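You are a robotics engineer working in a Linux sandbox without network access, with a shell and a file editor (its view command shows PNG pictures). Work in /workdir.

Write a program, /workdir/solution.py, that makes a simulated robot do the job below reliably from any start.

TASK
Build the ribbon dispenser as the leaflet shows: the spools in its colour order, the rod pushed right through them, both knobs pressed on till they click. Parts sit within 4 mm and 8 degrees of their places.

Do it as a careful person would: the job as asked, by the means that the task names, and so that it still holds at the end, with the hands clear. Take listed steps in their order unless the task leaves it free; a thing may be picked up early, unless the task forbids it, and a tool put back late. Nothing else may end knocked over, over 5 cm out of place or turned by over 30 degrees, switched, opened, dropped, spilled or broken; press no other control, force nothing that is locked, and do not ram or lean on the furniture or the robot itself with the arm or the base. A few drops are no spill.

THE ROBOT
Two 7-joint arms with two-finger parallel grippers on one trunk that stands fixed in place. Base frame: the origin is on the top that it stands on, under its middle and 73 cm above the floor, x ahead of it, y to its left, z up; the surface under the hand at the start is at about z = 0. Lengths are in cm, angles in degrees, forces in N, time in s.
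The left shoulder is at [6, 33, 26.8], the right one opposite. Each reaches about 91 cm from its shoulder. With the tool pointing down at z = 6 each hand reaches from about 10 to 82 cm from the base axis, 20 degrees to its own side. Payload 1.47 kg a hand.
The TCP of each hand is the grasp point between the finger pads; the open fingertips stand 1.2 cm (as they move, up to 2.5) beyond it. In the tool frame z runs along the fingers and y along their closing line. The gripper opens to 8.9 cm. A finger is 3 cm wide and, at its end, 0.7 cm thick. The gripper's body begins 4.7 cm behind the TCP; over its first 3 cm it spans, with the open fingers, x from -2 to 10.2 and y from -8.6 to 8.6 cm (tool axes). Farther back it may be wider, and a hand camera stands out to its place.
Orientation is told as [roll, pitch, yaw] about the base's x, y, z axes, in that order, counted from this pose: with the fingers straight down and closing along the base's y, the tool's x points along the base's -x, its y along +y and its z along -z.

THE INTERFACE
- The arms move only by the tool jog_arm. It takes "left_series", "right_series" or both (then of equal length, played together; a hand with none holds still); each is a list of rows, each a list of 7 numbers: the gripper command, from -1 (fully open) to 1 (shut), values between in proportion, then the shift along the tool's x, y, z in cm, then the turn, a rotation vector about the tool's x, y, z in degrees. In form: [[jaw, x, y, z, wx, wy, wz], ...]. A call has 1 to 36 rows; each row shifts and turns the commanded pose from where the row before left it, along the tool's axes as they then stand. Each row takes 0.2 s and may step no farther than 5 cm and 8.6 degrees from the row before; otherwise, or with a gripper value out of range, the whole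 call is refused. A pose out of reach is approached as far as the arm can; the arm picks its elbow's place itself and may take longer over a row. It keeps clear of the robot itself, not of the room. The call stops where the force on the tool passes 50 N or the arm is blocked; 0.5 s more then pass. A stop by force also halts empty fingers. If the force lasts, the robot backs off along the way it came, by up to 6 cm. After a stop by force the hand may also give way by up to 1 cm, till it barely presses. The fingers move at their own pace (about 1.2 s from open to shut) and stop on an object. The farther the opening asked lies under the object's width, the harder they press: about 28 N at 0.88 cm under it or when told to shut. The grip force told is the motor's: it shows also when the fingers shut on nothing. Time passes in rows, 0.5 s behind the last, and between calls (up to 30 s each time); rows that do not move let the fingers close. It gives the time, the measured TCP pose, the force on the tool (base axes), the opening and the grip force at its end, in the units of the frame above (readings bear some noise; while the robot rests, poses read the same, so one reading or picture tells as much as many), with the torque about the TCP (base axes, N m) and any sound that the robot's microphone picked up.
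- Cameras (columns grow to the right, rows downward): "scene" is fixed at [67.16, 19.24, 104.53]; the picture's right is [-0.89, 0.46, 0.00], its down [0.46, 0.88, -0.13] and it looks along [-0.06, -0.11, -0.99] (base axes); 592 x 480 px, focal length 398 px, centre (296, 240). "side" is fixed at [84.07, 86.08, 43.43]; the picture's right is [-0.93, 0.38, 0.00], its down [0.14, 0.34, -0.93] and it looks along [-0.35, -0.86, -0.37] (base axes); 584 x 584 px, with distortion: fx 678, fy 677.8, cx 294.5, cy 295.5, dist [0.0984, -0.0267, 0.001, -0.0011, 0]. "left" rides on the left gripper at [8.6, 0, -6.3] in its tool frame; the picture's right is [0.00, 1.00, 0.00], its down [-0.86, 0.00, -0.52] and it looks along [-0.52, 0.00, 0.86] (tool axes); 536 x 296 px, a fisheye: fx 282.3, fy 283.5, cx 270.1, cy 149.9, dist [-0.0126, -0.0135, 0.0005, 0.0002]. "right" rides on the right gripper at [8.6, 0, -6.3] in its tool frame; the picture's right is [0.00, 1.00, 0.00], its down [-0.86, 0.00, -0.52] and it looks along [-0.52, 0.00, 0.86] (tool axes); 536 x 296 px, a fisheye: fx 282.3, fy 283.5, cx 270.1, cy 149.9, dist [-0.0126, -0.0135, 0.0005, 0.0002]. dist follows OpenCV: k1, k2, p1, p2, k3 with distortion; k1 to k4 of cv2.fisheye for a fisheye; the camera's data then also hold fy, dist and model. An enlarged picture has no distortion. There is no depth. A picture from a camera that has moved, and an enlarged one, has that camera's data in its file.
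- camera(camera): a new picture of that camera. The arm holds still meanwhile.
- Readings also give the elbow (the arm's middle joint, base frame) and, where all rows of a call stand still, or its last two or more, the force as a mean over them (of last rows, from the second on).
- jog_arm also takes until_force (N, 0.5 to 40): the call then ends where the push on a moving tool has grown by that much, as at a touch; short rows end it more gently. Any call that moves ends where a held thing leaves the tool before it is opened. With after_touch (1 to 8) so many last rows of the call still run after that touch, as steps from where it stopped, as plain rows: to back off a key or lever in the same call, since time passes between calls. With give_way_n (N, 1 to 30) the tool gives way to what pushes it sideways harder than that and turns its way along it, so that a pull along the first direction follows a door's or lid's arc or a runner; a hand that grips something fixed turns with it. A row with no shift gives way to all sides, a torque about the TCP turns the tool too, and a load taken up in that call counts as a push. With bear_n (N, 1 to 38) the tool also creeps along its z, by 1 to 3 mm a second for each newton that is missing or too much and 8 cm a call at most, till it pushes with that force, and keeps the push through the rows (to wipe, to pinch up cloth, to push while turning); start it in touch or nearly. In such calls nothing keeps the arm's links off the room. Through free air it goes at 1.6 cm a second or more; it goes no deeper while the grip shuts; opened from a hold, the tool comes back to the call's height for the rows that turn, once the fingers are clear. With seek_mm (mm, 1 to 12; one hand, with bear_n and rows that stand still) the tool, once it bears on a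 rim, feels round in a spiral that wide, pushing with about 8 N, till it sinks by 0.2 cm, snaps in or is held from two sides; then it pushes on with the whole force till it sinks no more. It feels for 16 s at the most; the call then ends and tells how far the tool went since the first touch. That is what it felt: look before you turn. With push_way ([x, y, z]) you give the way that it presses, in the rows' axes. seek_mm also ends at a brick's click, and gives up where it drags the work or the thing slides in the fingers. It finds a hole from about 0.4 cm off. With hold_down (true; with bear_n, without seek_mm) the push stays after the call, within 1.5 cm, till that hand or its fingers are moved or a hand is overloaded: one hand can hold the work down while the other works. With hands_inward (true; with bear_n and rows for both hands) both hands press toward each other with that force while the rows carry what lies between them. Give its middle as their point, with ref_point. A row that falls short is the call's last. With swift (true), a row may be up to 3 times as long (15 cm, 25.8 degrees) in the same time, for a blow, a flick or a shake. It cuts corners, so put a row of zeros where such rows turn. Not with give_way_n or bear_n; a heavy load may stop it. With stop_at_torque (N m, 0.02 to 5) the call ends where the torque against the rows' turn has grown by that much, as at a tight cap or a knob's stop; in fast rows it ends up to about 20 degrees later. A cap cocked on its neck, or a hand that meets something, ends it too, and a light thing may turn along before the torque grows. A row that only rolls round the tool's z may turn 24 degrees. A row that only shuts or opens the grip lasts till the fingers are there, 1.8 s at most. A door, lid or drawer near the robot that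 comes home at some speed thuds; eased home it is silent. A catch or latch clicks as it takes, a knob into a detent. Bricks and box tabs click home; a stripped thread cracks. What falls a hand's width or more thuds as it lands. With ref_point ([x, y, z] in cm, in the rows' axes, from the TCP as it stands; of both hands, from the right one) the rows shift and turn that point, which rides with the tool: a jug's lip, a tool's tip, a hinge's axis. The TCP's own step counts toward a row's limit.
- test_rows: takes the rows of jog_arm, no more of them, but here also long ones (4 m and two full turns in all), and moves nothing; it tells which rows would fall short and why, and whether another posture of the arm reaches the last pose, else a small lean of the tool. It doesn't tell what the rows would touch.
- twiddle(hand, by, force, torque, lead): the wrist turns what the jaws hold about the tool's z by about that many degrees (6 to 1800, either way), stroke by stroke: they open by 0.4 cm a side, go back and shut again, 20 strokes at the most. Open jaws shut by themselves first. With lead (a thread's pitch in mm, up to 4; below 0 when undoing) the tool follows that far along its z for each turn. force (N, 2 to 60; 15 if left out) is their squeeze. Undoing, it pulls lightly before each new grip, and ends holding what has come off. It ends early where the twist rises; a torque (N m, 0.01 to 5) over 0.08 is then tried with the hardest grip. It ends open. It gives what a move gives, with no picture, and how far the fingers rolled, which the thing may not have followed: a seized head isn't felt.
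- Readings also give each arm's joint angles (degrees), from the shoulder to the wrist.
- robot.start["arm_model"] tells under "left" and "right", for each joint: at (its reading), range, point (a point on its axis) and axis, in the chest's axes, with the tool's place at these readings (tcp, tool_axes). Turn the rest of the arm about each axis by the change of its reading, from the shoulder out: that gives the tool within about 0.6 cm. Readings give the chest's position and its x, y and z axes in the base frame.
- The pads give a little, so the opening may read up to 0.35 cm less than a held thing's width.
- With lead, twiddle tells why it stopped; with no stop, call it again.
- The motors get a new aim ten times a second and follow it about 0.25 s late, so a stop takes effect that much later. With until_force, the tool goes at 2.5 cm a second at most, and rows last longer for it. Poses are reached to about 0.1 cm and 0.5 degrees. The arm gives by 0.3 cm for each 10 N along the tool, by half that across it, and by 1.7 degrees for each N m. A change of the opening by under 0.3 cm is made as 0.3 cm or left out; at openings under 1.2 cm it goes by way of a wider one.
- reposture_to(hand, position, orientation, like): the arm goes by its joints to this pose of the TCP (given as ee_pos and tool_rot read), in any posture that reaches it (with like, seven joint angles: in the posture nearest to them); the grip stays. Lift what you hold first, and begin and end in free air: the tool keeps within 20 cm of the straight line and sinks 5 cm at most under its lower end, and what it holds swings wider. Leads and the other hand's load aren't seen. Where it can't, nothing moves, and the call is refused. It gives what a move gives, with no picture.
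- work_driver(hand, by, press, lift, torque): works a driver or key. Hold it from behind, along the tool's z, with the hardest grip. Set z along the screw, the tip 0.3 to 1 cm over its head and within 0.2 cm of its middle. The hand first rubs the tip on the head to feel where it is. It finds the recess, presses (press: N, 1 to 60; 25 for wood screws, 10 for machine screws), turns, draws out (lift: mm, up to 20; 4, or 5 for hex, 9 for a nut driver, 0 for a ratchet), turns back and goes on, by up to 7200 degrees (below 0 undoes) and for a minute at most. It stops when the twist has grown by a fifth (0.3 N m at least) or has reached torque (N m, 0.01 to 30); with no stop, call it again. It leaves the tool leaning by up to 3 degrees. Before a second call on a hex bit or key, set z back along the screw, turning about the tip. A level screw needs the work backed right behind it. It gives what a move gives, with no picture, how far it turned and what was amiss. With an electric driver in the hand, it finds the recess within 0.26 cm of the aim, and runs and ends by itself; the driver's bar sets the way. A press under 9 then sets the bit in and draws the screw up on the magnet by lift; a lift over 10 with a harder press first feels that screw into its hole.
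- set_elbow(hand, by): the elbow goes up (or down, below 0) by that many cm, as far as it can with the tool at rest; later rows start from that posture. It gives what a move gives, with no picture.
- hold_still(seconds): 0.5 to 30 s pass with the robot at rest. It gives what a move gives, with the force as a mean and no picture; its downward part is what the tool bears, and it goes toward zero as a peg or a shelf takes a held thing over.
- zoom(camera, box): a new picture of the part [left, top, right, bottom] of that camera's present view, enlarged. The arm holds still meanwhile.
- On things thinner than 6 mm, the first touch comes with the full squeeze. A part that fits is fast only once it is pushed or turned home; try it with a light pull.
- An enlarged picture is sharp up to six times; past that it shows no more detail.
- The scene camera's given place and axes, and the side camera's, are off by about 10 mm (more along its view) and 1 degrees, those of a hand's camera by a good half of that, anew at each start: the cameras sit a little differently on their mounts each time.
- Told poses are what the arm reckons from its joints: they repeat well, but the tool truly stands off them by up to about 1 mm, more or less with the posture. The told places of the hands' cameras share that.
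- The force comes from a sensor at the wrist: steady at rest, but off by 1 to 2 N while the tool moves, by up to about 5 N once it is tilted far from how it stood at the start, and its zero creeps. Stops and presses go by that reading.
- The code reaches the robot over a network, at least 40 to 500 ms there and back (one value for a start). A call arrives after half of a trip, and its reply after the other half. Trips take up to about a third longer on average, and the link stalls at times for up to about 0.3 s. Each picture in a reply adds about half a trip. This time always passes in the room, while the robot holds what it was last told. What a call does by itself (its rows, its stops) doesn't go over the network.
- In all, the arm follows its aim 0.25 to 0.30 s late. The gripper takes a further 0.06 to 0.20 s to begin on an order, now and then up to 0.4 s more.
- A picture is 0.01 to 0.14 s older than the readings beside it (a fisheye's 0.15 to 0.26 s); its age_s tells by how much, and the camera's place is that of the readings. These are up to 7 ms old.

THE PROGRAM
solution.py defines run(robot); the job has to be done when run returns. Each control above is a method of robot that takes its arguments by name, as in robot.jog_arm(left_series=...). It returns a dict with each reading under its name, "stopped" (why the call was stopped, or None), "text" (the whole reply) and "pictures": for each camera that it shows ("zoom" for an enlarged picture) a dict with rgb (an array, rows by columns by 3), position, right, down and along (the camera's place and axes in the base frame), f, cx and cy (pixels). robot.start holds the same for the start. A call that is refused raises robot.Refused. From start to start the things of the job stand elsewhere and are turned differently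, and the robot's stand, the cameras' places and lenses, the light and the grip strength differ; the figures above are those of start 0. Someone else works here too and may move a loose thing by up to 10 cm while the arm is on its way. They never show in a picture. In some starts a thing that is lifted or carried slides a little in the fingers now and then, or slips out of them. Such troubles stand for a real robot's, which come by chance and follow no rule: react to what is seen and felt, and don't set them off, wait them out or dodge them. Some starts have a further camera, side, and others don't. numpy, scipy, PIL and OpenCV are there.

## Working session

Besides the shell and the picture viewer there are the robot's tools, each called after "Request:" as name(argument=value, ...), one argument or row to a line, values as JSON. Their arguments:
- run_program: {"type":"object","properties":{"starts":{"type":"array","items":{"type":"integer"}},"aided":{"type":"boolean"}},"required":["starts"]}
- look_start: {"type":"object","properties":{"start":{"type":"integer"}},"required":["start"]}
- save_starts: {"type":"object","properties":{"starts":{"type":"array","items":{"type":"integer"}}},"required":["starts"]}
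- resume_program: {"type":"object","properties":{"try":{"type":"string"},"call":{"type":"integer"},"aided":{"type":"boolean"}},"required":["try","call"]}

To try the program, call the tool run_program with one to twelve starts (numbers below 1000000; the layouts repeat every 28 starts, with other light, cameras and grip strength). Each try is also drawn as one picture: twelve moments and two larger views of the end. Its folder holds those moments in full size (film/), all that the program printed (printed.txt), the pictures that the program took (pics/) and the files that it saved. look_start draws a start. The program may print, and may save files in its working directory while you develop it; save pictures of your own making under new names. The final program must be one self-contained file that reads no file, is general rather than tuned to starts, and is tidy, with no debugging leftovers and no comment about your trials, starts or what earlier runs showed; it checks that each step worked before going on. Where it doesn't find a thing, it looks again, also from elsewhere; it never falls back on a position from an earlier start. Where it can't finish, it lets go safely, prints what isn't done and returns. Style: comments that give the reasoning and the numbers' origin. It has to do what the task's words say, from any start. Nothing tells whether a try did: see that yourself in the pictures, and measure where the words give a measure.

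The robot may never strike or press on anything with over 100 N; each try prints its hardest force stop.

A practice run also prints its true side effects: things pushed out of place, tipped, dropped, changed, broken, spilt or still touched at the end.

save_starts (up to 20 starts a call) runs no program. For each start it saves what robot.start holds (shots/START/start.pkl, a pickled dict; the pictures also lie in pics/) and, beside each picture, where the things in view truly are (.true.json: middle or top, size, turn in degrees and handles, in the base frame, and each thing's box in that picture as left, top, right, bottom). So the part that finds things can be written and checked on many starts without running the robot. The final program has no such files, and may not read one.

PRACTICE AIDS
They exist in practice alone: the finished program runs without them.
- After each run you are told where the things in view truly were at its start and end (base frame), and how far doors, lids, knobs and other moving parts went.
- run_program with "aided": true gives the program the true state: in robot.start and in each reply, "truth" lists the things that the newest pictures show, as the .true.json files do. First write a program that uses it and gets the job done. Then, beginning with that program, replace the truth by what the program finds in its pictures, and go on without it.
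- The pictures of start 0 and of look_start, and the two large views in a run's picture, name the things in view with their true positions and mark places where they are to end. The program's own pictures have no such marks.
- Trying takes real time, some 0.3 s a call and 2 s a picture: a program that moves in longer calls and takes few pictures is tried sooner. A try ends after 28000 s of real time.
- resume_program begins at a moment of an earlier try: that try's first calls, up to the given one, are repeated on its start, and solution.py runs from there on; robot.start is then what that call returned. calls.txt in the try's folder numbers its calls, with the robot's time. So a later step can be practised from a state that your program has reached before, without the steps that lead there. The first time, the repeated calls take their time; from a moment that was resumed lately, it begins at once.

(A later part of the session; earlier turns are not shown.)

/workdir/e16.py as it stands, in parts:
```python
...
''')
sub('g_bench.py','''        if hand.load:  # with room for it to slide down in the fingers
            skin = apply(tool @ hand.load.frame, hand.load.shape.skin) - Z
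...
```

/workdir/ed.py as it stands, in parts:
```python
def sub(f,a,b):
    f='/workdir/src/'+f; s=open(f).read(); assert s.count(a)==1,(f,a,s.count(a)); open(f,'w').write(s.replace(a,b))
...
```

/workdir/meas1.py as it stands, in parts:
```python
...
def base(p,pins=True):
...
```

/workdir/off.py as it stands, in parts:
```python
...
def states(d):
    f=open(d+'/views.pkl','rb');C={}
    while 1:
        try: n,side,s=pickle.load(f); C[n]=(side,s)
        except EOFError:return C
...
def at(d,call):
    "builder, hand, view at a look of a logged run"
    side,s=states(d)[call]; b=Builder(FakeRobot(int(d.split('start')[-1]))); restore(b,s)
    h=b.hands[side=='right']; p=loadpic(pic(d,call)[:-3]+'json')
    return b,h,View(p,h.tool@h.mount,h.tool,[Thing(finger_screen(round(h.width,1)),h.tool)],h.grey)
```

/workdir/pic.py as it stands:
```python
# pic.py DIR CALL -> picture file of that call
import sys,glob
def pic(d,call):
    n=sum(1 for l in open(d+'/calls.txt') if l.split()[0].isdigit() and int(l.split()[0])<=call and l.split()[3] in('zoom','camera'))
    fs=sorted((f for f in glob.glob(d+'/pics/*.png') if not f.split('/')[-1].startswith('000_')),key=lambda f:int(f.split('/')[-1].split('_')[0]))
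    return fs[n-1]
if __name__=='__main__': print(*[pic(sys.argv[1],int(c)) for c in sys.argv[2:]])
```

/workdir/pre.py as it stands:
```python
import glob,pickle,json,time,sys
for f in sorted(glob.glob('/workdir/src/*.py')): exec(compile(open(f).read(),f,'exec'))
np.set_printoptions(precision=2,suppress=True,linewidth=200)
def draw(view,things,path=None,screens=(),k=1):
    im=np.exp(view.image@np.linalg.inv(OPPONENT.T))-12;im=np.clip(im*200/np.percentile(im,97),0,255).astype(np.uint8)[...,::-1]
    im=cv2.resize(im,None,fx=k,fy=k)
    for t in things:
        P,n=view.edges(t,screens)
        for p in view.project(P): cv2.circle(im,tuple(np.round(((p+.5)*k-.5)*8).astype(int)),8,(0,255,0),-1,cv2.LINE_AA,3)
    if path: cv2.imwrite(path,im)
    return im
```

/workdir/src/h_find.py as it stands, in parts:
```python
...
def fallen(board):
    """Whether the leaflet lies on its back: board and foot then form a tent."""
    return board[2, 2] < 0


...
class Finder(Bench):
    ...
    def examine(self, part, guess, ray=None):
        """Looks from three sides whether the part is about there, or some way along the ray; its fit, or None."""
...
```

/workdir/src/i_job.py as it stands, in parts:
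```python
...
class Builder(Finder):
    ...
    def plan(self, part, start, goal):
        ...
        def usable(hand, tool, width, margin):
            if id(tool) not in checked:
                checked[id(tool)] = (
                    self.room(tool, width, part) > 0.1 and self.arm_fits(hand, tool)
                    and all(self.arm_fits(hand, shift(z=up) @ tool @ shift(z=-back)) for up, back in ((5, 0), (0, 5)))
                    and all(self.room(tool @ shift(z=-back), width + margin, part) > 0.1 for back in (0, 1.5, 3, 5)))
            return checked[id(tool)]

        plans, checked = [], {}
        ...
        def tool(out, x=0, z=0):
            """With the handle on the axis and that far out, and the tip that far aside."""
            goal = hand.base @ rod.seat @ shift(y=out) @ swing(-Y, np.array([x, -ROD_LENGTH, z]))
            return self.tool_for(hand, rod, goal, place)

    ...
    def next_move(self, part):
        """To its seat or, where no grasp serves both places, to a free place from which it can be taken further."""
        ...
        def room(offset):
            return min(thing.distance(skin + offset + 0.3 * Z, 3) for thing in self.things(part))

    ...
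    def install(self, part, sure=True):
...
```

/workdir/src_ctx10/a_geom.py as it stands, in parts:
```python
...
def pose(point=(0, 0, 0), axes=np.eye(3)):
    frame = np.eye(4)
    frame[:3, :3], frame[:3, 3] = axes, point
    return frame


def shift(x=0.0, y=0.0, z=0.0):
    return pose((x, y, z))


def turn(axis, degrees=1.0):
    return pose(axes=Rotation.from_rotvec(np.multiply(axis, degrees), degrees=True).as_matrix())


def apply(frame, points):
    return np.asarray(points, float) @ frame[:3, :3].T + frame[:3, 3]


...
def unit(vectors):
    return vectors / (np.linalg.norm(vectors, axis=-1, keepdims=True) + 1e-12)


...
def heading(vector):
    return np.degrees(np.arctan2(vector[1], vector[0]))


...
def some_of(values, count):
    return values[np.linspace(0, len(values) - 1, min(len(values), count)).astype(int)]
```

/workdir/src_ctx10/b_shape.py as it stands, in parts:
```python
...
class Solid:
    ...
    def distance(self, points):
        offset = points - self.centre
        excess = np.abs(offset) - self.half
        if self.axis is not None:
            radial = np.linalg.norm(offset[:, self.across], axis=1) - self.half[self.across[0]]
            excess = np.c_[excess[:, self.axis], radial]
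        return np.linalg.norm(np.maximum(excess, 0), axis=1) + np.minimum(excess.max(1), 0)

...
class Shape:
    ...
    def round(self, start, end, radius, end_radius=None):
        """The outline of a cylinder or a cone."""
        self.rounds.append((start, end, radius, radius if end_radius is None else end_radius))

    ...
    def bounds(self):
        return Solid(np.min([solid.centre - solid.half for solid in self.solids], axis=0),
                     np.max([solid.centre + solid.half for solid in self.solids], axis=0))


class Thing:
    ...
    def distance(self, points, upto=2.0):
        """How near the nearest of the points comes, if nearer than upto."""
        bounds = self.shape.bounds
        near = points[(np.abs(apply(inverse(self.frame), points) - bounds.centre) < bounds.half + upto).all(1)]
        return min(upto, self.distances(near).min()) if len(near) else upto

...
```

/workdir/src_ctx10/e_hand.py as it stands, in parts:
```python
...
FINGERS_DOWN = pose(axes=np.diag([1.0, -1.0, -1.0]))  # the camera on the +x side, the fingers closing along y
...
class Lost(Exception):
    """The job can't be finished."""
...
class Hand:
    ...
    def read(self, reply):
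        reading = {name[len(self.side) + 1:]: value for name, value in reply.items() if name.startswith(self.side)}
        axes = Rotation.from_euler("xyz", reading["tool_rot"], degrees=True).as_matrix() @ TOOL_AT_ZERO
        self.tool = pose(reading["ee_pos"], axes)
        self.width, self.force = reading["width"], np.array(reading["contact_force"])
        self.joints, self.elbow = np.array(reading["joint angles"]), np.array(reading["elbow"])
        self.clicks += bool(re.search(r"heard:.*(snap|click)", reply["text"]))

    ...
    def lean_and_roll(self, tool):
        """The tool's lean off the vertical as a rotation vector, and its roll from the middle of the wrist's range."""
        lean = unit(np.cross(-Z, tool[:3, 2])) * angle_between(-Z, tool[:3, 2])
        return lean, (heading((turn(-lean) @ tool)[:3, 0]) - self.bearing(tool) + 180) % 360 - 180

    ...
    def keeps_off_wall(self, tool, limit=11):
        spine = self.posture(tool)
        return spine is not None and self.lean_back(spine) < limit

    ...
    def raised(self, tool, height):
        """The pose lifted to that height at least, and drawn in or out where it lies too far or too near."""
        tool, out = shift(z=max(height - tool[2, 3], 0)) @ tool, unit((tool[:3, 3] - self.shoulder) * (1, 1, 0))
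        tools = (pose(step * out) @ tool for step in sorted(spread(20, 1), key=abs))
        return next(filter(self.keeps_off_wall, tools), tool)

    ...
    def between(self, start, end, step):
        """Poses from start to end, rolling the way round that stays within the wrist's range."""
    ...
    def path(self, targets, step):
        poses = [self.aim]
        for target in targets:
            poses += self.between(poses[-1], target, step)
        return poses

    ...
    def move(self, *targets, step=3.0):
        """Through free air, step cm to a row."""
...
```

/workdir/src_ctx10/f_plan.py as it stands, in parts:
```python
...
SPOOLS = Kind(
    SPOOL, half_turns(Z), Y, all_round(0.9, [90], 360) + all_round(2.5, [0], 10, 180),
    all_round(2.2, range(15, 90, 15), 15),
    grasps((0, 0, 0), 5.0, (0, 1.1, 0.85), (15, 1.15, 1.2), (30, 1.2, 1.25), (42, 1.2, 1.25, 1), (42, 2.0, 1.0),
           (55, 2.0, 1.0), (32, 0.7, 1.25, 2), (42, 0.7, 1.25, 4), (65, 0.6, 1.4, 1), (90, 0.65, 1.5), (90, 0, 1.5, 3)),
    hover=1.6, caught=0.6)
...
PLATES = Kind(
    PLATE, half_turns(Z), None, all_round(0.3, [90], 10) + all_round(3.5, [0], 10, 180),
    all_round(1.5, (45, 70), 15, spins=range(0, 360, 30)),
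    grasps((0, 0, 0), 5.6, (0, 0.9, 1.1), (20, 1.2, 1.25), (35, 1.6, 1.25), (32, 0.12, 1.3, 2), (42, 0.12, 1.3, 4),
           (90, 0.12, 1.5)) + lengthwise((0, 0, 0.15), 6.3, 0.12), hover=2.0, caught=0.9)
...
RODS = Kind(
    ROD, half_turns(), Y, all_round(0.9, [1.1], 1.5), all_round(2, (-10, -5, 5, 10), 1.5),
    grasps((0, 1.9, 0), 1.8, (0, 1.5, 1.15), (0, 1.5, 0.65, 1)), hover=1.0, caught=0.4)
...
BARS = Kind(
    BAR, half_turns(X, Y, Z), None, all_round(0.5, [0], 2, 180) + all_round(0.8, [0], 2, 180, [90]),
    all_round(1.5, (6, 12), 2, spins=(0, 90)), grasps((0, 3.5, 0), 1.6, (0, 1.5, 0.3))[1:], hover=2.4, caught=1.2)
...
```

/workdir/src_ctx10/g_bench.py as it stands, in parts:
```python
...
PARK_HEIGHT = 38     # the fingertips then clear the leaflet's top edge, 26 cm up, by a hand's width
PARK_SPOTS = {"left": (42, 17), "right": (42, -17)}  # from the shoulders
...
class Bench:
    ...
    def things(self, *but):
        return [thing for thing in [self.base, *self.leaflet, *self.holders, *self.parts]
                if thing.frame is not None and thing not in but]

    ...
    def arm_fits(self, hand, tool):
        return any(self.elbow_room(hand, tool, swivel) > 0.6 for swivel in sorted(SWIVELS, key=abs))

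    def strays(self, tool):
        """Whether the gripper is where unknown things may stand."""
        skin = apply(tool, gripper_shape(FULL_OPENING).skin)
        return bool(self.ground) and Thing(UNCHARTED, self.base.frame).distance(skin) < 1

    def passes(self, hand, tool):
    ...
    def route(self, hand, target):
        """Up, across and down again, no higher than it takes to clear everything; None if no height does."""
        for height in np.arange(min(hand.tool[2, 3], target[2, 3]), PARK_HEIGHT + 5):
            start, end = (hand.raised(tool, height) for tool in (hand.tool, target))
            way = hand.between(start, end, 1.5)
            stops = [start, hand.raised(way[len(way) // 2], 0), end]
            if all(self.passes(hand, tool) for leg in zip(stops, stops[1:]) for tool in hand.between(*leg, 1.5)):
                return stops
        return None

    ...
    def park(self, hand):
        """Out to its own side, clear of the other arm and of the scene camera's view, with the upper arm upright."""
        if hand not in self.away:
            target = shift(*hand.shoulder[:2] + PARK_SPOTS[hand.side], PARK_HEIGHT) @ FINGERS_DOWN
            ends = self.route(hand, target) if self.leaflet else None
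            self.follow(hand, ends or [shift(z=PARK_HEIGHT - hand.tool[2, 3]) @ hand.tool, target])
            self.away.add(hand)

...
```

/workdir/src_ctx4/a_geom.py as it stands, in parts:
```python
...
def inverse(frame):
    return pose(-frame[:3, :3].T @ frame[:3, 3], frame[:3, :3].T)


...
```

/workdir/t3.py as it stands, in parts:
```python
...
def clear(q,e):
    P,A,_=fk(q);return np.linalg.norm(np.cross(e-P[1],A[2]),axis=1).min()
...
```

View /workdir/runs/041_start5610/film.png

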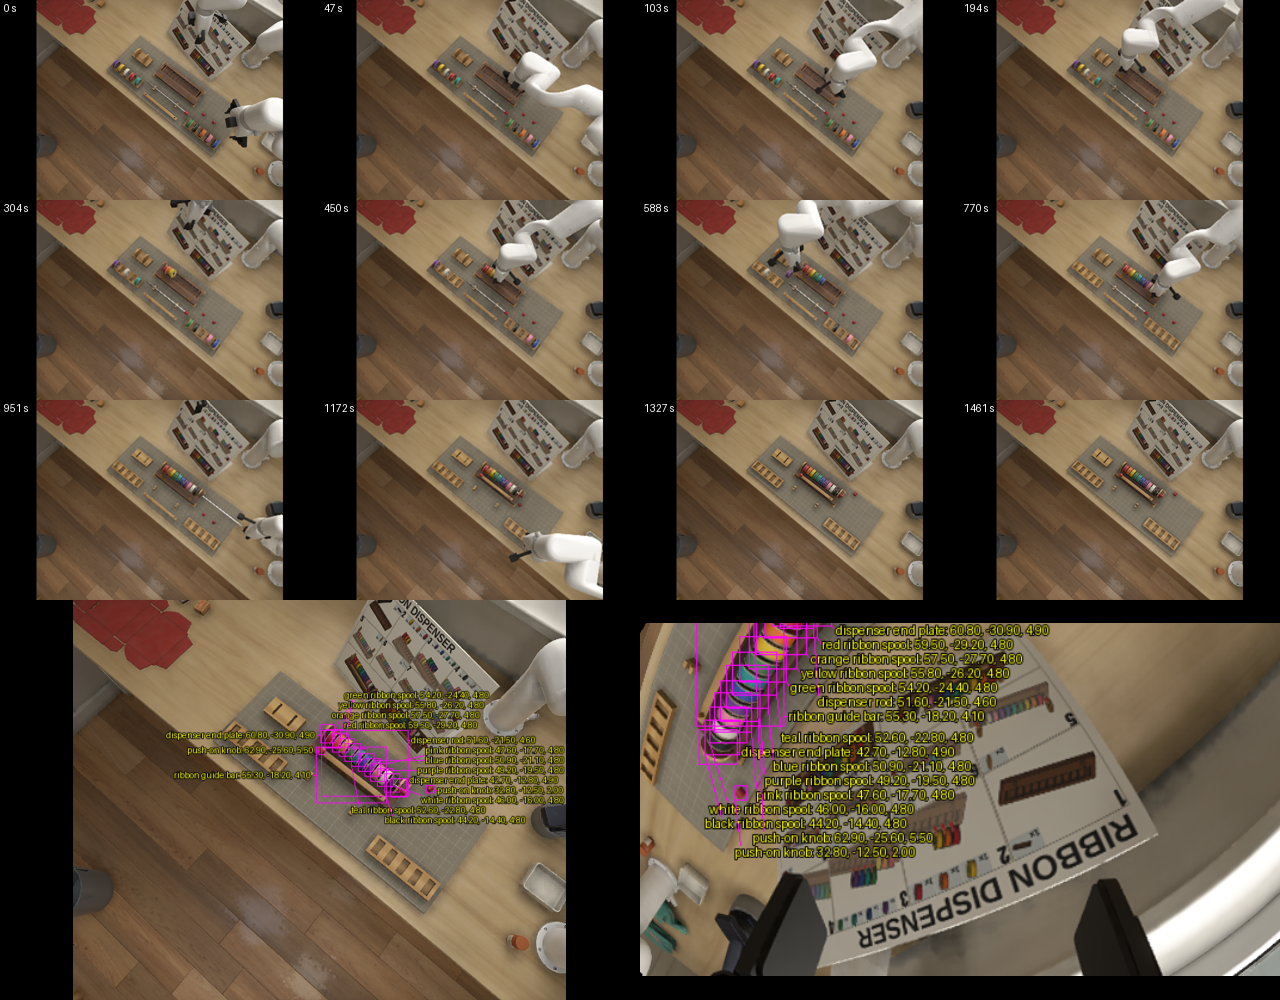

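```bash
cd /workdir && cat t23.py; for d in runs/03[1-9]_* runs/025_*; do n=${d##*start}; [ -f $d/views.pkl ] && echo -n "$d:$((n%28)) "; done; echo; tail -150 runs/041_start5610/calls.txt | awk '{printf "%s:%s:%s ",$1,$2,$4}' | cut -c1-3000; ls runs/041_start5610/pics | tail -4
```

```text
# Monte Carlo of fallen spools: what does next_move do?
exec(open("t5.py").read().split("\nif __name__")[0])
rng=np.random.default_rng(int(sys.argv[2])); b=bench(int(sys.argv[1])); B=b.base.frame
def log(*a): pass
shoved=[]
b.travel=lambda h,t,**k: shoved.append(1)
for h in b.hands: h.set_opening=lambda o:0; h.feel=lambda *t,**k:0
for k in range(int(sys.argv[3])):
    idx=rng.integers(10)
    for i,p in enumerate(b.parts): p.frame=B@(p.seat if i<idx else p.home)
    p=b.parts[idx]
    def d(f): return min(t.distance(apply(B@f,SPOOL.skin)) for t in b.things(p))
    while True:
        u=rng.uniform(); xy=(p.home[:2,3]*u+p.seat[:2,3]*(1-u))+rng.normal(0,3,2); tilt=rng.choice([0,90,90,rng.uniform(20,75),rng.uniform(20,75)])
        f=shift(*xy,0)@turn(Z,rng.uniform(0,360))@turn(X,tilt); onbase=-3<xy[0]<6 and abs(xy[1])<14
        f=shift(z=(0 if onbase else -2.2)-apply(f,SPOOL.skin)[:,2].min())@f
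        if d(f)<0: continue
        way=unit(f[:3,2]*(1,1,0)) if tilt else f[:3,0]
        for s in range(40):
            if d(pose(.1*way)@f)<0: break
            f=pose(.1*way)@f
        if s<39 or tilt in (0,90): break
    p.frame=B@f; t=time.time(); shoved.clear()
    try:
        seat,pl=b.next_move(p); r=('seat' if seat is p.seat else seat[:3,3].round(), pl[0].side, SPOOLS.grasps.index(pl[1])//2, round(angle_between(pl[2][:3,2],-Z)), round(angle_between(pl[3][:3,2],-Z)))
    except Mishap as e: r='SHOVE' if shoved else 'NOTHING'
    print(k,p.paint,f[:3,3].round(1),round(tilt),r,'%.0fs'%(time.time()-t),flush=True)
runs/031_start1038:2 runs/031_start1040:4 runs/031_start1045:9 runs/031_start1049:13 runs/031_start1054:18 runs/031_start1055:19 runs/031_start1078:14 runs/031_start1079:15 runs/031_start1080:16 runs/031_start1151:3 runs/032_start2016:0 runs/032_start2017:1 runs/032_start2018:2 runs/032_start2019:3 runs/032_start2020:4 runs/032_start2025:9 runs/032_start2026:10 runs/032_start2032:16 runs/032_start2033:17 runs/032_start2035:19 runs/032_start2042:26 runs/032_start2043:27 runs/033_start2033:17 runs/034_start2033:17 runs/035_start2018:2 runs/035_start2019:3 runs/035_start2020:4 runs/035_start2021:5 runs/035_start2031:15 runs/035_start2042:26 runs/035_start2054:10 runs/035_start2061:17 runs/035_start2089:17 runs/035_start2117:17 runs/036_start2033:17 runs/037_start2803:3 runs/037_start2806:6 runs/037_start2807:7 runs/037_start2808:8 runs/037_start2811:11 runs/037_start2812:12 runs/037_start2813:13 runs/037_start2817:17 runs/037_start2831:3 runs/037_start2845:17 runs/038_start2808:8 runs/039_start2801:1 runs/039_start2814:14 runs/039_start2818:18 runs/039_start2820:20 runs/039_start2821:21 runs/039_start2822:22 runs/039_start2823:23 runs/039_start2824:24 runs/039_start2825:25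 runs/039_start2873:17 runs/025_start1010:2 runs/025_start1012:4 runs/025_start1014:6 runs/025_start1017:9 runs/025_start1050:14 runs/025_start1051:15 runs/025_start1052:16 runs/025_start1090:26 runs/025_start1102:10 runs/025_start1123:3 
655:1223.4:jog_arm 656:1224.7:reposture_to 657:1226.4:jog_arm 658:1227.6:hold_still 659:1228.0:zoom 660:1234.8:jog_arm 661:1237.5:jog_arm 662:1239.7:jog_arm 663:1241.1:jog_arm 664:1249.2:jog_arm 665:1254.2:jog_arm 666:1256.1:jog_arm 667:1258.9:jog_arm 668:1261.2:jog_arm 669:1262.6:reposture_to 670:1264.0:reposture_to 671:1264.3:camera 672:1264.8:zoom 673:1265.2:zoom 674:1265.7:zoom 675:1266.1:zoom 676:1266.5:zoom 677:1267.0:zoom 678:1267.5:zoom 679:1267.9:zoom 680:1268.3:zoom 681:1275.8:jog_arm 682:1278.2:jog_arm 683:1279.5:hold_still 684:1279.8:zoom 685:1282.8:jog_arm 686:1284.2:reposture_to 687:1285.9:jog_arm 688:1287.2:hold_still 689:1287.5:zoom 690:1290.5:jog_arm 691:1292.1:jog_arm 692:1293.5:hold_still 693:1293.8:zoom 694:1299.4:jog_arm 695:1302.1:jog_arm 696:1304.0:jog_arm 697:1305.3:hold_still 698:1305.6:zoom 699:1308.5:jog_arm 700:1310.1:jog_arm 701:1311.5:hold_still 702:1311.8:zoom 703:1314.8:jog_arm 704:1316.4:jog_arm 705:1317.8:hold_still 706:1318.1:zoom 707:1322.5:jog_arm 708:1324.9:jog_arm 709:1326.7:camera 710:1327.2:zoom 711:1327.6:zoom 712:1328.0:zoom 713:1328.5:zoom 714:1328.9:zoom 715:1329.4:zoom 716:1329.9:zoom 717:1330.3:zoom 718:1330.8:zoom 719:1336.7:jog_arm 720:1338.9:jog_arm 721:1340.2:hold_still 722:1340.5:zoom 723:1343.5:jog_arm 724:1345.1:jog_arm 725:1346.4:hold_still 726:1346.9:zoom 727:1349.8:jog_arm 728:1351.4:jog_arm 729:1352.7:hold_still 730:1353.0:zoom 731:1357.0:jog_arm 732:1359.4:jog_arm 733:1361.1:camera 734:1361.6:zoom 735:1362.1:zoom 736:1362.5:zoom 737:1363.0:zoom 738:1363.4:zoom 739:1363.9:zoom 740:1364.3:zoom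 741:1364.7:zoom 742:1365.2:zoom 743:1371.1:jog_arm 744:1373.3:jog_arm 745:1374.6:hold_still 746:1374.9:zoom 747:1377.9:jog_arm 748:1379.5:jog_arm 749:1380.8:hold_still 750:1381.1:zoom 751:1384.0:jog_arm 752:1385.7:jog_arm 753:1387.0:hold_still 754:1387.3:zoom 755:1391.2:jog_arm 756:1393.8:jog_arm 757:1395.3:camera 758:1395.8:zoom 759:1396.2:zoom 760:1396.7:zoom 761:1397.1:zoom 762:1397.6:zoom 763:1398.1:zoom 764:1398.5:zoom 765:1398.9:zoom 766:1399.4:zoom 767:1404.7:jog_arm 768:1407.0:jog_arm 769:1408.3:hold_still 770:1408.6:zoom 771:1411.5:jog_arm 772:1413.1:jog_arm 773:1414.4:hold_still 774:1414.8:zoom 775:1417.7:jog_arm 776:1419.3:jog_arm 777:1420.7:hold_still 778:1421.0:zoom 779:1424.8:jog_arm 780:1427.3:jog_arm 781:1428.8:camera 782:1429.2:zoom 783:1429.7:zoom 784:1430.2:zoom 785:1430.6:zoom 786:1431.1:zoom 787:1431.5:zoom 788:1432.0:zoom 789:1432.4:zoom 790:1432.8:zoom 791:1438.2:jog_arm 792:1440.5:jog_arm 793:1441.8:hold_still 794:1442.1:zoom 795:1445.0:jog_arm 796:1446.7:jog_arm 797:1448.0:hold_still 798:1448.2:zoom 799:1451.2:jog_arm 800:1452.9:jog_arm 801:1454.2:hold_still 802:1454.5:zoom 803:1458.9:jog_arm 804:1461.3:jog_arm 
855_zoom.json
855_zoom.png
859_zoom.json
859_zoom.png
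```

```bash
cd /workdir && python3 - <<'E'
import sys; sys.path.insert(0,'.')
from pic import pic
import cv2,numpy as np
d='runs/041_start5610'
ims=[cv2.resize(cv2.imread(pic(d,c)),(330,330)) for c in (659,684,689,794,798,802)]
cv2.imwrite('v.png',np.vstack([np.hstack(ims[:3]),np.hstack(ims[3:])]))
E
```

```text
(no output)
```

View /workdir/v.png

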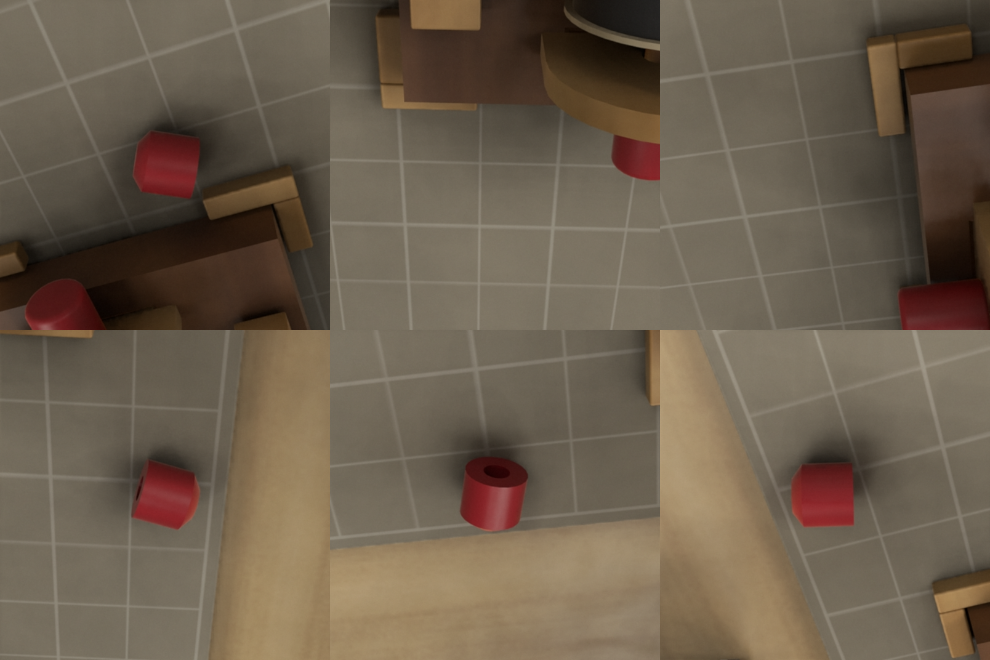

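```bash
cd /workdir && cat > mc.py <<'E'
# geometry-only Monte Carlo of recoveries: mc.py RUNDIR SEED N KINDS
exec(open('off.py').read())
import time,collections,io
np.set_printoptions(suppress=True, precision=1, linewidth=250)
EV=[]
def log(*a):
    if a[0]=='MISHAP': EV.append('!'+str(a[1])[:22])
    if a[0]=='plan': EV.append('%s%d/%d'%(a[2][0],np.linalg.norm(a[4][0]),np.linalg.norm(a[5][0])))
def make(d):
    S=states(d); n=[m for m in S if S[m][1]['parts'] and S[m][1]['parts'][12][2]][0]
    b,_,_=at(d,n); b.robot.t=0; b.robot.Refused=KeyboardInterrupt
    if fallen(b.leaflet[0].frame): b.leaflet_home=pose()
    for h in b.hands:
        def jog(steps,h=h,**o):
            h.tool=h.aim=functools.reduce(np.matmul,map(nudge,steps),h.aim)
            h.width=h.opening+1 if (h.load or b.grip) else h.opening
            h.joints[6]=h.roll_sense*h.lean_and_roll(h.tool)[1]
            return dict(stopped=None)
        h.jog=jog; h.swivel=lambda:0; h.swing_elbow=lambda s:0; h.untwist=lambda:0; h.look=lambda p=None:None; h.press=lambda *a,**k:0; h.force=np.zeros(3)
        def so(o,h=h):
            b.grip=0<o<h.opening and b.picking; h.opening=o; h.jog([]); b.grip=False
        h.set_opening=so
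    b.grip=b.picking=False
    b.follow=lambda hand,targets,then=None: hand.move(*targets,step=3.5)
    b.measure=b.measure_load=b.measure_base=lambda *a,**k:None
    def ph(part,force): b.hands[0].clicks+=1
    b.press_home=ph
    pick0=b.pick
    def pick(*a):
        b.picking=True
        try: pick0(*a)
        finally: b.picking=False
    b.pick=pick
    def locate(part):
        for h in b.hands: b.park(h)
        f,part.frame=part.frame,None; f=settle(b,part,f)
        c=apply(f,part.shape.bounds.centre); n=0
        import builtins
        g=globals(); bf=g['best_fit']
        class Seen(Exception): pass
        def stop(*a,**k): raise Seen
        g['best_fit']=stop
        try: b.examine(part,f); part.frame=f; raise Lost('unseen')
        except Seen: part.frame=f
        finally: g['best_fit']=bf
    b.locate=locate
    sh0=b.shove
    def shove(part):
        got=[]
        for h in b.hands:
            def feel(*t,h=h,**k): got.append(t); Hand.feel(h,*t,**k)
            h.feel=feel
        try: sh0(part)
        finally:
            for h in b.hands: del h.feel
        if got:
            push=(got[-1][-1]-got[-1][0])[:3,3]; push-=unit(push)*0.5; c=pose(apply(part.frame,part.shape.bounds.centre))
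            part.frame=pose(push)@c@turn(Z,rng.normal(0,15))@inverse(c)@part.frame; EV.append('shove%d'%np.linalg.norm(push))
        else: EV.append('NOSHOVE')
    b.shove=shove
    return b
def settle(b,p,f):
    sk=some_of(p.shape.skin,300)
    for _ in range(60):
        d=min(t.distance(apply(f,sk)-0.1*Z) for t in b.ground+b.things(p))
        if d<-0.03: break
        f=shift(z=-max(d,0.1))@f
    return f
def home(b):
    for h in b.hands:
        h.tool=h.aim=shift(*h.shoulder[:2]+PARK_SPOTS[h.side],PARK_HEIGHT)@FINGERS_DOWN; h.load=None; h.opening=h.width=8.9; h.joints[6]=0; b.away.add(h); h.bumps=0
def stage(b,idx):
    B=b.base.frame; home(b)
    for i,p in enumerate(b.parts): p.frame=B@(p.seat if i<idx else p.home); p.done=i<idx
    return b.parts[idx]
def attempt(b,p,f):
    p.frame=f; EV.clear(); t=time.time()
    try:
        with contextlib.redirect_stdout(io.StringIO()): b.install(p,sure=False)
        r='ok'
    except Lost as e: r='LOST '+str(e)[-22:]
    g=inverse(b.base.frame)@f
    print(p.name,apply(g,p.shape.bounds.centre),Rotation.from_matrix(g[:3,:3]).as_euler('ZXY',degrees=True).round(),r,' '.join(EV),'%.0fs'%(time.time()-t),flush=True)
    return r=='ok'
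def fall(b,p):
    B=b.base.frame
    while True:
        u=rng.uniform(); c=p.shape.bounds.centre; xy=(apply(p.home,c)*u+apply(p.seat,c)*(1-u))[:2]
        long=p.kind in (RODS,BARS); xy=xy+rng.normal(0,1 if long else rng.choice([2,6]),2)
        rest=p.kind.rests[rng.integers(len(p.kind.rests))]
        if p.kind is SPOOLS and rng.uniform()<.7: rest=p.kind.rests[0]
        if p.kind is PLATES: rest=p.kind.rests[rng.integers(36)]
        if long and abs(heading(rest[:3,1])-90)>15: continue
        f=B@shift(*xy,8)@pose(-apply(rest,c)*(1,1,0))@rest; f=settle(b,p,f)
        low=apply(f,p.shape.skin)[:,2].min()
        if xy[0]<25 and min(t.distance(apply(f,p.shape.skin)) for t in b.things(p))>-0.15 and (long or low<1.3 or (abs(low-3.2)<.2 and -3<xy[0]<6 and abs(xy[1])<14)): return f
import warnings; warnings.simplefilter('ignore')
rng=np.random.default_rng(0)
if __name__=='__main__' and len(sys.argv)>2:
    b=make(sys.argv[1]); ok=0
    for k in range(int(sys.argv[3])):
        rng=np.random.default_rng([int(sys.argv[2]),k])
        kind=rng.choice(list(sys.argv[4])); idx=dict(s=rng.integers(10),p=10+rng.integers(2),r=12,b=13,k=14+rng.integers(2))[kind]
        p=stage(b,idx); print(k,end=' '); ok+=attempt(b,p,fall(b,p))
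    print('OK',ok)
E
cat > t45.py <<'E'
exec(open('mc.py').read())
b=make('runs/035_start2054'); B=b.base.frame
for yaw in (-105,-90,-75,-60):
    p=stage(b,15); f=pose((32.8,-12.5,2.0))@turn(Z,45+yaw)@turn(X,90)@shift(z=-.85)
    attempt(b,p,f)
E
timeout 500 python3 t45.py
```

```text
second knob [-6.7 20.  -1.4] [-105.   90.    0.] LOST 't be put in its place l58/32 !no free way for the le l58/32 !no free way for the le l58/32 !no free way for the le l58/32 !no free way for the le l58/32 !no free way for the le l58/32 !no free way for the le l58/32 !no free way for the le 15s
second knob [-6.7 20.1 -1.4] [-90.  90.   0.] ok r0/0 r0/0 r58/31 !the second knob isn't  r57/31 3s
second knob [-6.7 20.1 -1.4] [-75.  90.   0.] ok r0/0 r0/0 r58/31 !the second knob isn't  r57/31 4s
second knob [-6.7 20.1 -1.4] [-60.  90.   0.] ok r0/0 r0/0 r58/31 !the second knob isn't  r57/31 4s
```

```bash
cd /workdir && cat > t46.py <<'E'
exec(open('mc.py').read())
b=make('runs/035_start2054'); B=b.base.frame
p=stage(b,15); p.frame=pose((32.8,-12.5,2.0))@turn(Z,45-105)@turn(X,90)@shift(z=-.85)
seat,(h,g,tool,place)=b.next_move(p); h.opening=3; target=tool@shift(z=-5); print(tool, h.lean_and_roll(tool))
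for height in (10,20,30,38,42):
    s,e=(h.raised(t,height) for t in (h.tool,target))
    print(height,e[:3,3],[(h.keeps_off_wall(t,13),round(b.room(t,8.9),1),b.strays(t),b.arm_fits(h,t)) for t in h.between(s,e,1.5) if not b.passes(h,t)][::2])
E
python3 t46.py; (timeout 500 python3 mc.py runs/035_start2054 1 60 sssspkkrb > a.txt &  timeout 500 python3 mc.py runs/035_start2018 2 60 sssspkkrb > b.txt; wait); grep -c " ok " a.txt b.txt; wc -l a.txt b.txt; grep -h LOST a.txt b.txt | cut -c1-230
```

```text
[[  0.5   0.5   0.7  31.3]
 [  0.3  -0.9   0.4 -13.4]
 [  0.8  -0.   -0.5   3.9]
 [  0.    0.    0.    1. ]] (array([ 29. , -50.2,   0. ]), np.float64(91.35074095283233))
10 [ 27.6 -15.5  10. ] [(np.False_, 2.0, False, True), (np.False_, 2.0, False, True), (np.False_, 2.0, False, True), (np.False_, 2.0, False, True), (np.False_, 2.0, False, True), (np.False_, 2.0, False, True), (np.False_, 2.0, False, True), (np.False_, 2.0, False, True), (np.False_, 2.0, False, True), (np.False_, 2.0, False, True), (np.True_, np.float64(-0.2), False, True)]
20 [ 27.6 -15.5  20. ] [(np.False_, 2.0, False, True), (np.False_, 2.0, False, True), (np.False_, 2.0, False, True), (np.False_, 2.0, False, True), (np.False_, 2.0, False, True), (np.False_, 2.0, False, True), (np.False_, 2.0, False, True), (np.False_, 2.0, False, True), (np.False_, 2.0, False, True), (np.False_, 2.0, False, True)]
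30 [ 27.6 -15.5  30. ] [(np.False_, 2.0, False, True), (np.False_, 2.0, False, True), (np.False_, 2.0, False, True), (np.False_, 2.0, False, True), (np.False_, 2.0, False, True), (np.False_, 2.0, False, True), (np.False_, 2.0, False, True), (np.False_, 2.0, False, True), (np.False_, 2.0, False, True), (np.False_, 2.0, False, True)]
38 [ 27.6 -15.5  38. ] [(np.False_, 2.0, False, True), (np.False_, 2.0, False, True), (np.False_, 2.0, False, True), (np.False_, 2.0, False, True), (np.False_, 2.0, False, True), (np.False_, 2.0, False, True), (np.False_, 2.0, False, True), (np.False_, 2.0, False, True), (np.False_, 2.0, False, True), (np.False_, 2.0, False, True)]
42 [ 27.6 -15.5  42. ] [(np.False_, 2.0, False, True), (np.False_, 2.0, False, True), (np.False_, 2.0, False, True), (np.False_, 2.0, False, True), (np.False_, 2.0, False, True), (np.False_, 2.0, False, True), (np.False_, 2.0, False, True), (np.False_, 2.0, False, True), (np.False_, 2.0, False, True)]
a.txt:3
b.txt:0
  5 a.txt
  0 b.txt
  5 total
0 second end plate [ 5.7 -5.7  0.2] [-170.   90.    0.] LOST 't be put in its place NOSHOVE !no grasp for the secon NOSHOVE !no grasp for the secon NOSHOVE !no grasp for the secon NOSHOVE !no grasp for the secon NOSHOVE !no grasp 
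4 second knob [12.7 40.8 -2.4] [180.  90.   0.] LOST 't be put in its place r57/32 !no free way for the ri r57/32 !no free way for the ri r57/32 !no free way for the ri r57/32 !no free way for the ri r57/32 !no free way for the riTraceback (most recent call last):
  File "/workdir/mc.py", line 104, in <module>
    p=stage(b,idx); print(k,end=' '); ok+=attempt(b,p,fall(b,p))
                                          ~~~~~~~^^^^^^^^^^^^^^^
  File "/workdir/mc.py", line 79, in attempt
    with contextlib.redirect_stdout(io.StringIO()): b.install(p,sure=False)
                                                    ~~~~~~~~~^^^^^^^^^^^^^^
  File "/workdir/src/i_job.py", line 432, in install
    self.mend(self.parts[:self.parts.index(part)])
    ~~~~~~~~~^^^^^^^^^^^^^^^^^^^^^^^^^^^^^^^^^^^^^
  File "/workdir/src/i_job.py", line 501, in mend
    doubtful = self.inspect(parts)
  File "/workdir/src/i_job.py", line 490, in inspect
    fit = max(Fit(part.shape, goal, views, slack, screens),
              ~~~^^^^^^^^^^^^^^^^^^^^^^^^^^^^^^^^^^^^^^^^^
  File "/workdir/src/d_vision.py", line 203, in __init__
    self.matches = [match for view in views if (match := self._match(view, screens, distance))]
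                                                         ~~~~~~~~~~~^^^^^^^^^^^^^^^^^^^^^^^^^
  File "/workdir/src/d_vision.py", line 219, in _match
    points, normals = view.edges(self, screens)
                      ^^^^^^^^^^
AttributeError: 'NoneType' object has no attribute 'edges'
Traceback (most recent call last):
  File "/workdir/mc.py", line 104, in <module>
    p=stage(b,idx); print(k,end=' '); ok+=attempt(b,p,fall(b,p))
                                          ~~~~~~~^^^^^^^^^^^^^^^
  File "/workdir/mc.py", line 79, in attempt
    with contextlib.redirect_stdout(io.StringIO()): b.install(p,sure=False)
                                                    ~~~~~~~~~^^^^^^^^^^^^^^
  File "/workdir/src/i_job.py", line 432, in install
    self.mend(self.parts[:self.parts.index(part)])
    ~~~~~~~~~^^^^^^^^^^^^^^^^^^^^^^^^^^^^^^^^^^^^^
  File "/workdir/src/i_job.py", line 501, in mend
    doubtful = self.inspect(parts)
  File "/workdir/src/i_job.py", line 490, in inspect
    fit = max(Fit(part.shape, goal, views, slack, screens),
              ~~~^^^^^^^^^^^^^^^^^^^^^^^^^^^^^^^^^^^^^^^^^
  File "/workdir/src/d_vision.py", line 203, in __init__
    self.matches = [match for view in views if (match := self._match(view, screens, distance))]
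                                                         ~~~~~~~~~~~^^^^^^^^^^^^^^^^^^^^^^^^^
  File "/workdir/src/d_vision.py", line 219, in _match
    points, normals = view.edges(self, screens)
                      ^^^^^^^^^^
AttributeError: 'NoneType' object has no attribute 'edges'
```

```bash
cd /workdir && sed -i 's/    b.measure=b.measure_load=/    b.sight_tip=lambda *a:0; b.mend=b.measure=b.measure_load=/' mc.py && (timeout 540 python3 mc.py runs/035_start2054 1 60 sssspkkrb > a.txt &  timeout 540 python3 mc.py runs/035_start2018 2 60 sssspkkrb > b.txt; wait); grep -c " ok " a.txt b.txt; wc -l a.txt b.txt; grep -h LOST a.txt b.txt | sed "s/'t be put in its place//" | cut -c1-200
```

```text
a.txt:54
b.txt:55
   61 a.txt
   61 b.txt
  122 total
0 second end plate [ 5.7 -5.7  0.2] [-170.   90.    0.] LOST  NOSHOVE !no grasp for the secon NOSHOVE !no grasp for the secon NOSHOVE !no grasp for the secon NOSHOVE !no grasp for the secon NOSHOVE !n
4 second knob [12.7 40.8 -2.4] [180.  90.   0.] LOST  r57/32 !no free way for the ri r57/32 !no free way for the ri r57/32 !no free way for the ri r57/32 !no free way for the ri r57/32 !no free way fo
11 guide bar [11.  -0.3  0.9] [ 8.  0. 90.] LOST  shove7 !no grasp for the guide shove3 !no grasp for the guide shove3 !no grasp for the guide shove3 !no grasp for the guide shove3 !no grasp for the g
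31 first knob [ 2.7 15.5 -1.3] [-165.   90.    0.] LOST  NOSHOVE !no grasp for the first NOSHOVE !no grasp for the first NOSHOVE !no grasp for the first NOSHOVE !no grasp for the first NOSHOVE !no gra
53 guide bar [10.   1.9  0.9] [14.  0. 90.] LOST  shove11 !no grasp for the guide shove3 !no grasp for the guide shove3 !no grasp for the guide shove3 !no grasp for the guide shove3 !no grasp for the 
54 guide bar [9.7 0.2 0.9] [14.  0. 90.] LOST  shove11 !no grasp for the guide shove3 !no grasp for the guide shove3 !no grasp for the guide shove3 !no grasp for the guide shove3 !no grasp for the gui
3 guide bar [11.6 -1.1  0.9] [14.  0. 90.] LOST  shove11 !no grasp for the guide shove3 !no grasp for the guide shove3 !no grasp for the guide shove3 !no grasp for the guide shove3 !no grasp for the g
9 guide bar [16.8  0.6 -1.4] [ 2.  0. 90.] LOST  shove3 !no grasp for the guide shove3 !no grasp for the guide shove3 !no grasp for the guide shove3 !no grasp for the guide shove3 !no grasp for the gu
15 guide bar [ 7.3 -1.1  3. ] [ 8.  0. 90.] LOST  shove11 !no grasp for the guide shove3 !no grasp for the guide shove3 !no grasp for the guide shove3 !no grasp for the guide shove3 !no grasp for the 
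19 guide bar [10.3 -0.3  0.9] [ 8.  0. 90.] LOST  shove11 !no grasp for the guide shove3 !no grasp for the guide shove3 !no grasp for the guide shove3 !no grasp for the guide shove3 !no grasp for the 
37 guide bar [ 9.6 -0.9 -1.4] [ 8.  0. 90.] LOST  shove11 !no grasp for the guide shove3 !no grasp for the guide NOSHOVE !no grasp for the guide NOSHOVE !no grasp for the guide NOSHOVE !no grasp for t
```

```bash
cd /workdir && cat > e19.py <<'E'
from ed import sub, span
sub('g_bench.py', '''            way = hand.between(start, end, 1.5)
            stops = [start, hand.raised(way[len(way) // 2], 0), end]
''', '''            way = hand.between(start, end, 1.5)
            stops = [start, *[hand.raised(tool, 0) for tool in way[5:-3:6]], end]
''')
sub('i_job.py', '''                    and all(self.room(tool @ shift(z=-back), width + margin, part) > 0.1 for back in (0, 1.5, 3, 5)))
''', '''                    and all(self.room(tool @ shift(z=-back), width + margin, part) > 0.1 for back in (0, 1.5, 3, 5))
                    and self.route(hand, tool @ shift(z=-5)))
''')
E
python3 e19.py; timeout 300 python3 t45.py
```

```text
second knob [-6.7 20.  -1.4] [-105.   90.    0.] ok l58/32 6s
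second knob [-6.7 20.1 -1.4] [-90.  90.   0.] ok r0/0 r0/0 r58/31 !the second knob isn't  r57/31 5s
second knob [-6.7 20.1 -1.4] [-75.  90.   0.] ok r0/0 r0/0 r58/31 !the second knob isn't  r57/31 6s
second knob [-6.7 20.1 -1.4] [-60.  90.   0.] ok r0/0 r0/0 r58/31 !the second knob isn't  r57/31 7s
```

```bash
cd /workdir && cat dev_drop.py dev_sc.py; (timeout 540 python3 mc.py runs/035_start2019 3 70 sssssppkkr > a.txt &  timeout 540 python3 mc.py runs/035_start2031 4 70 sssssppkkr > b.txt; wait); grep -c " ok " a.txt b.txt; wc -l a.txt b.txt; grep -h LOST a.txt b.txt | sed "s/'t be put in its place//; s/!no grasp for the.\{6\}//g" | cut -c1-200
```

```text
# staged drops, to exercise the recovery
def _truth(b, part):
    b.robot.camera(camera='scene')
    key = {SPOOLS: part.name.split()[0] + ' ribbon', PLATES: 'plate', RODS: 'rod', BARS: 'bar', KNOBS: 'knob'}[part.kind]
    for t in b.robot.truth or []:
        if key in t['name']: log('TRUTH', t['name'], apply(inverse(b.base.frame), t['centre']), t.get('yaw'), t.get('tilt'))
_travel0 = Builder.travel
def _travel(self, hand, target, *a, **k):
    if hand.load and getattr(self, 'to_drop', None):
        part, self.to_drop = self.to_drop, None
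        poses = hand.path(self.route(hand, target), 2.0)
        i = max(2, int(self.rng.uniform(0.1, 0.9) * (len(poses) - 2)))
        self.follow(hand, poses[1:i])
        op = hand.opening; hand.opening = hand.width + 0.8
        hand.jog(hand.steps_to(poses[i:i + 3], 2.1)); hand.set_opening(op)
        log('DROP', part.name, apply(inverse(self.base.frame), hand.tool[:3, 3]), 'call', self.robot.n)
        self.robot.hold_still(seconds=3); _truth(self, part)
        raise Mishap('staged')
    return _travel0(self, hand, target, *a, **k)
Builder.travel = _travel
def run(robot):
    robot = Spy(robot); b = Builder(robot)
    seed = int(robot.start['pictures']['scene']['rgb'].sum() % 100000); b.rng = np.random.default_rng(seed)
    b.take_stock()
    for i in SCENARIO(b.rng):
        part = b.to_drop = b.parts[abs(i) - 1]
        if i < 0: b.to_drop = None
        t0 = time.time()
        try: b.install(part)
        except Lost as e: log('LOST', e); print('LOST', e)
        log('RESULT', part.name, part.done, robot.n, robot.t, 'wall', time.time() - t0); _truth(b, part)
    for h in b.hands: b.park(h)
SCENARIO = lambda rng: [1, 2, 11, -14, 15]
a.txt:56
b.txt:4
  58 a.txt
   4 b.txt
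  62 total
15 first end plate [  4.7 -37.3  -1.9] [-50.  90.   0.] LOST  NOSHOVE  NOSHOVE  NOSHOVE  NOSHOVE  NOSHOVE  NOSHOVE  NOSHOVE  7s
36 first end plate [  2.7 -18.1  -1.9] [70. 90.  0.] LOST  NOSHOVE  NOSHOVE  NOSHOVE  NOSHOVE  NOSHOVE  NOSHOVE  NOSHOVE  6sTraceback (most recent call last):
  File "/workdir/mc.py", line 104, in <module>
    p=stage(b,idx); print(k,end=' '); ok+=attempt(b,p,fall(b,p))
  File "/workdir/mc.py", line 74, in stage
    for i,p in enumerate(b.parts): p.frame=B@(p.seat if i<idx else p.home); p.done=i<idx
                                           ~^^~~~~~~~~~~~~~~~~~~~~~~~~~~~~
ValueError: matmul: Input operand 1 does not have enough dimensions (has 0, gufunc core with signature (n?,k),(k,m?)->(n?,m?) requires 1)
```

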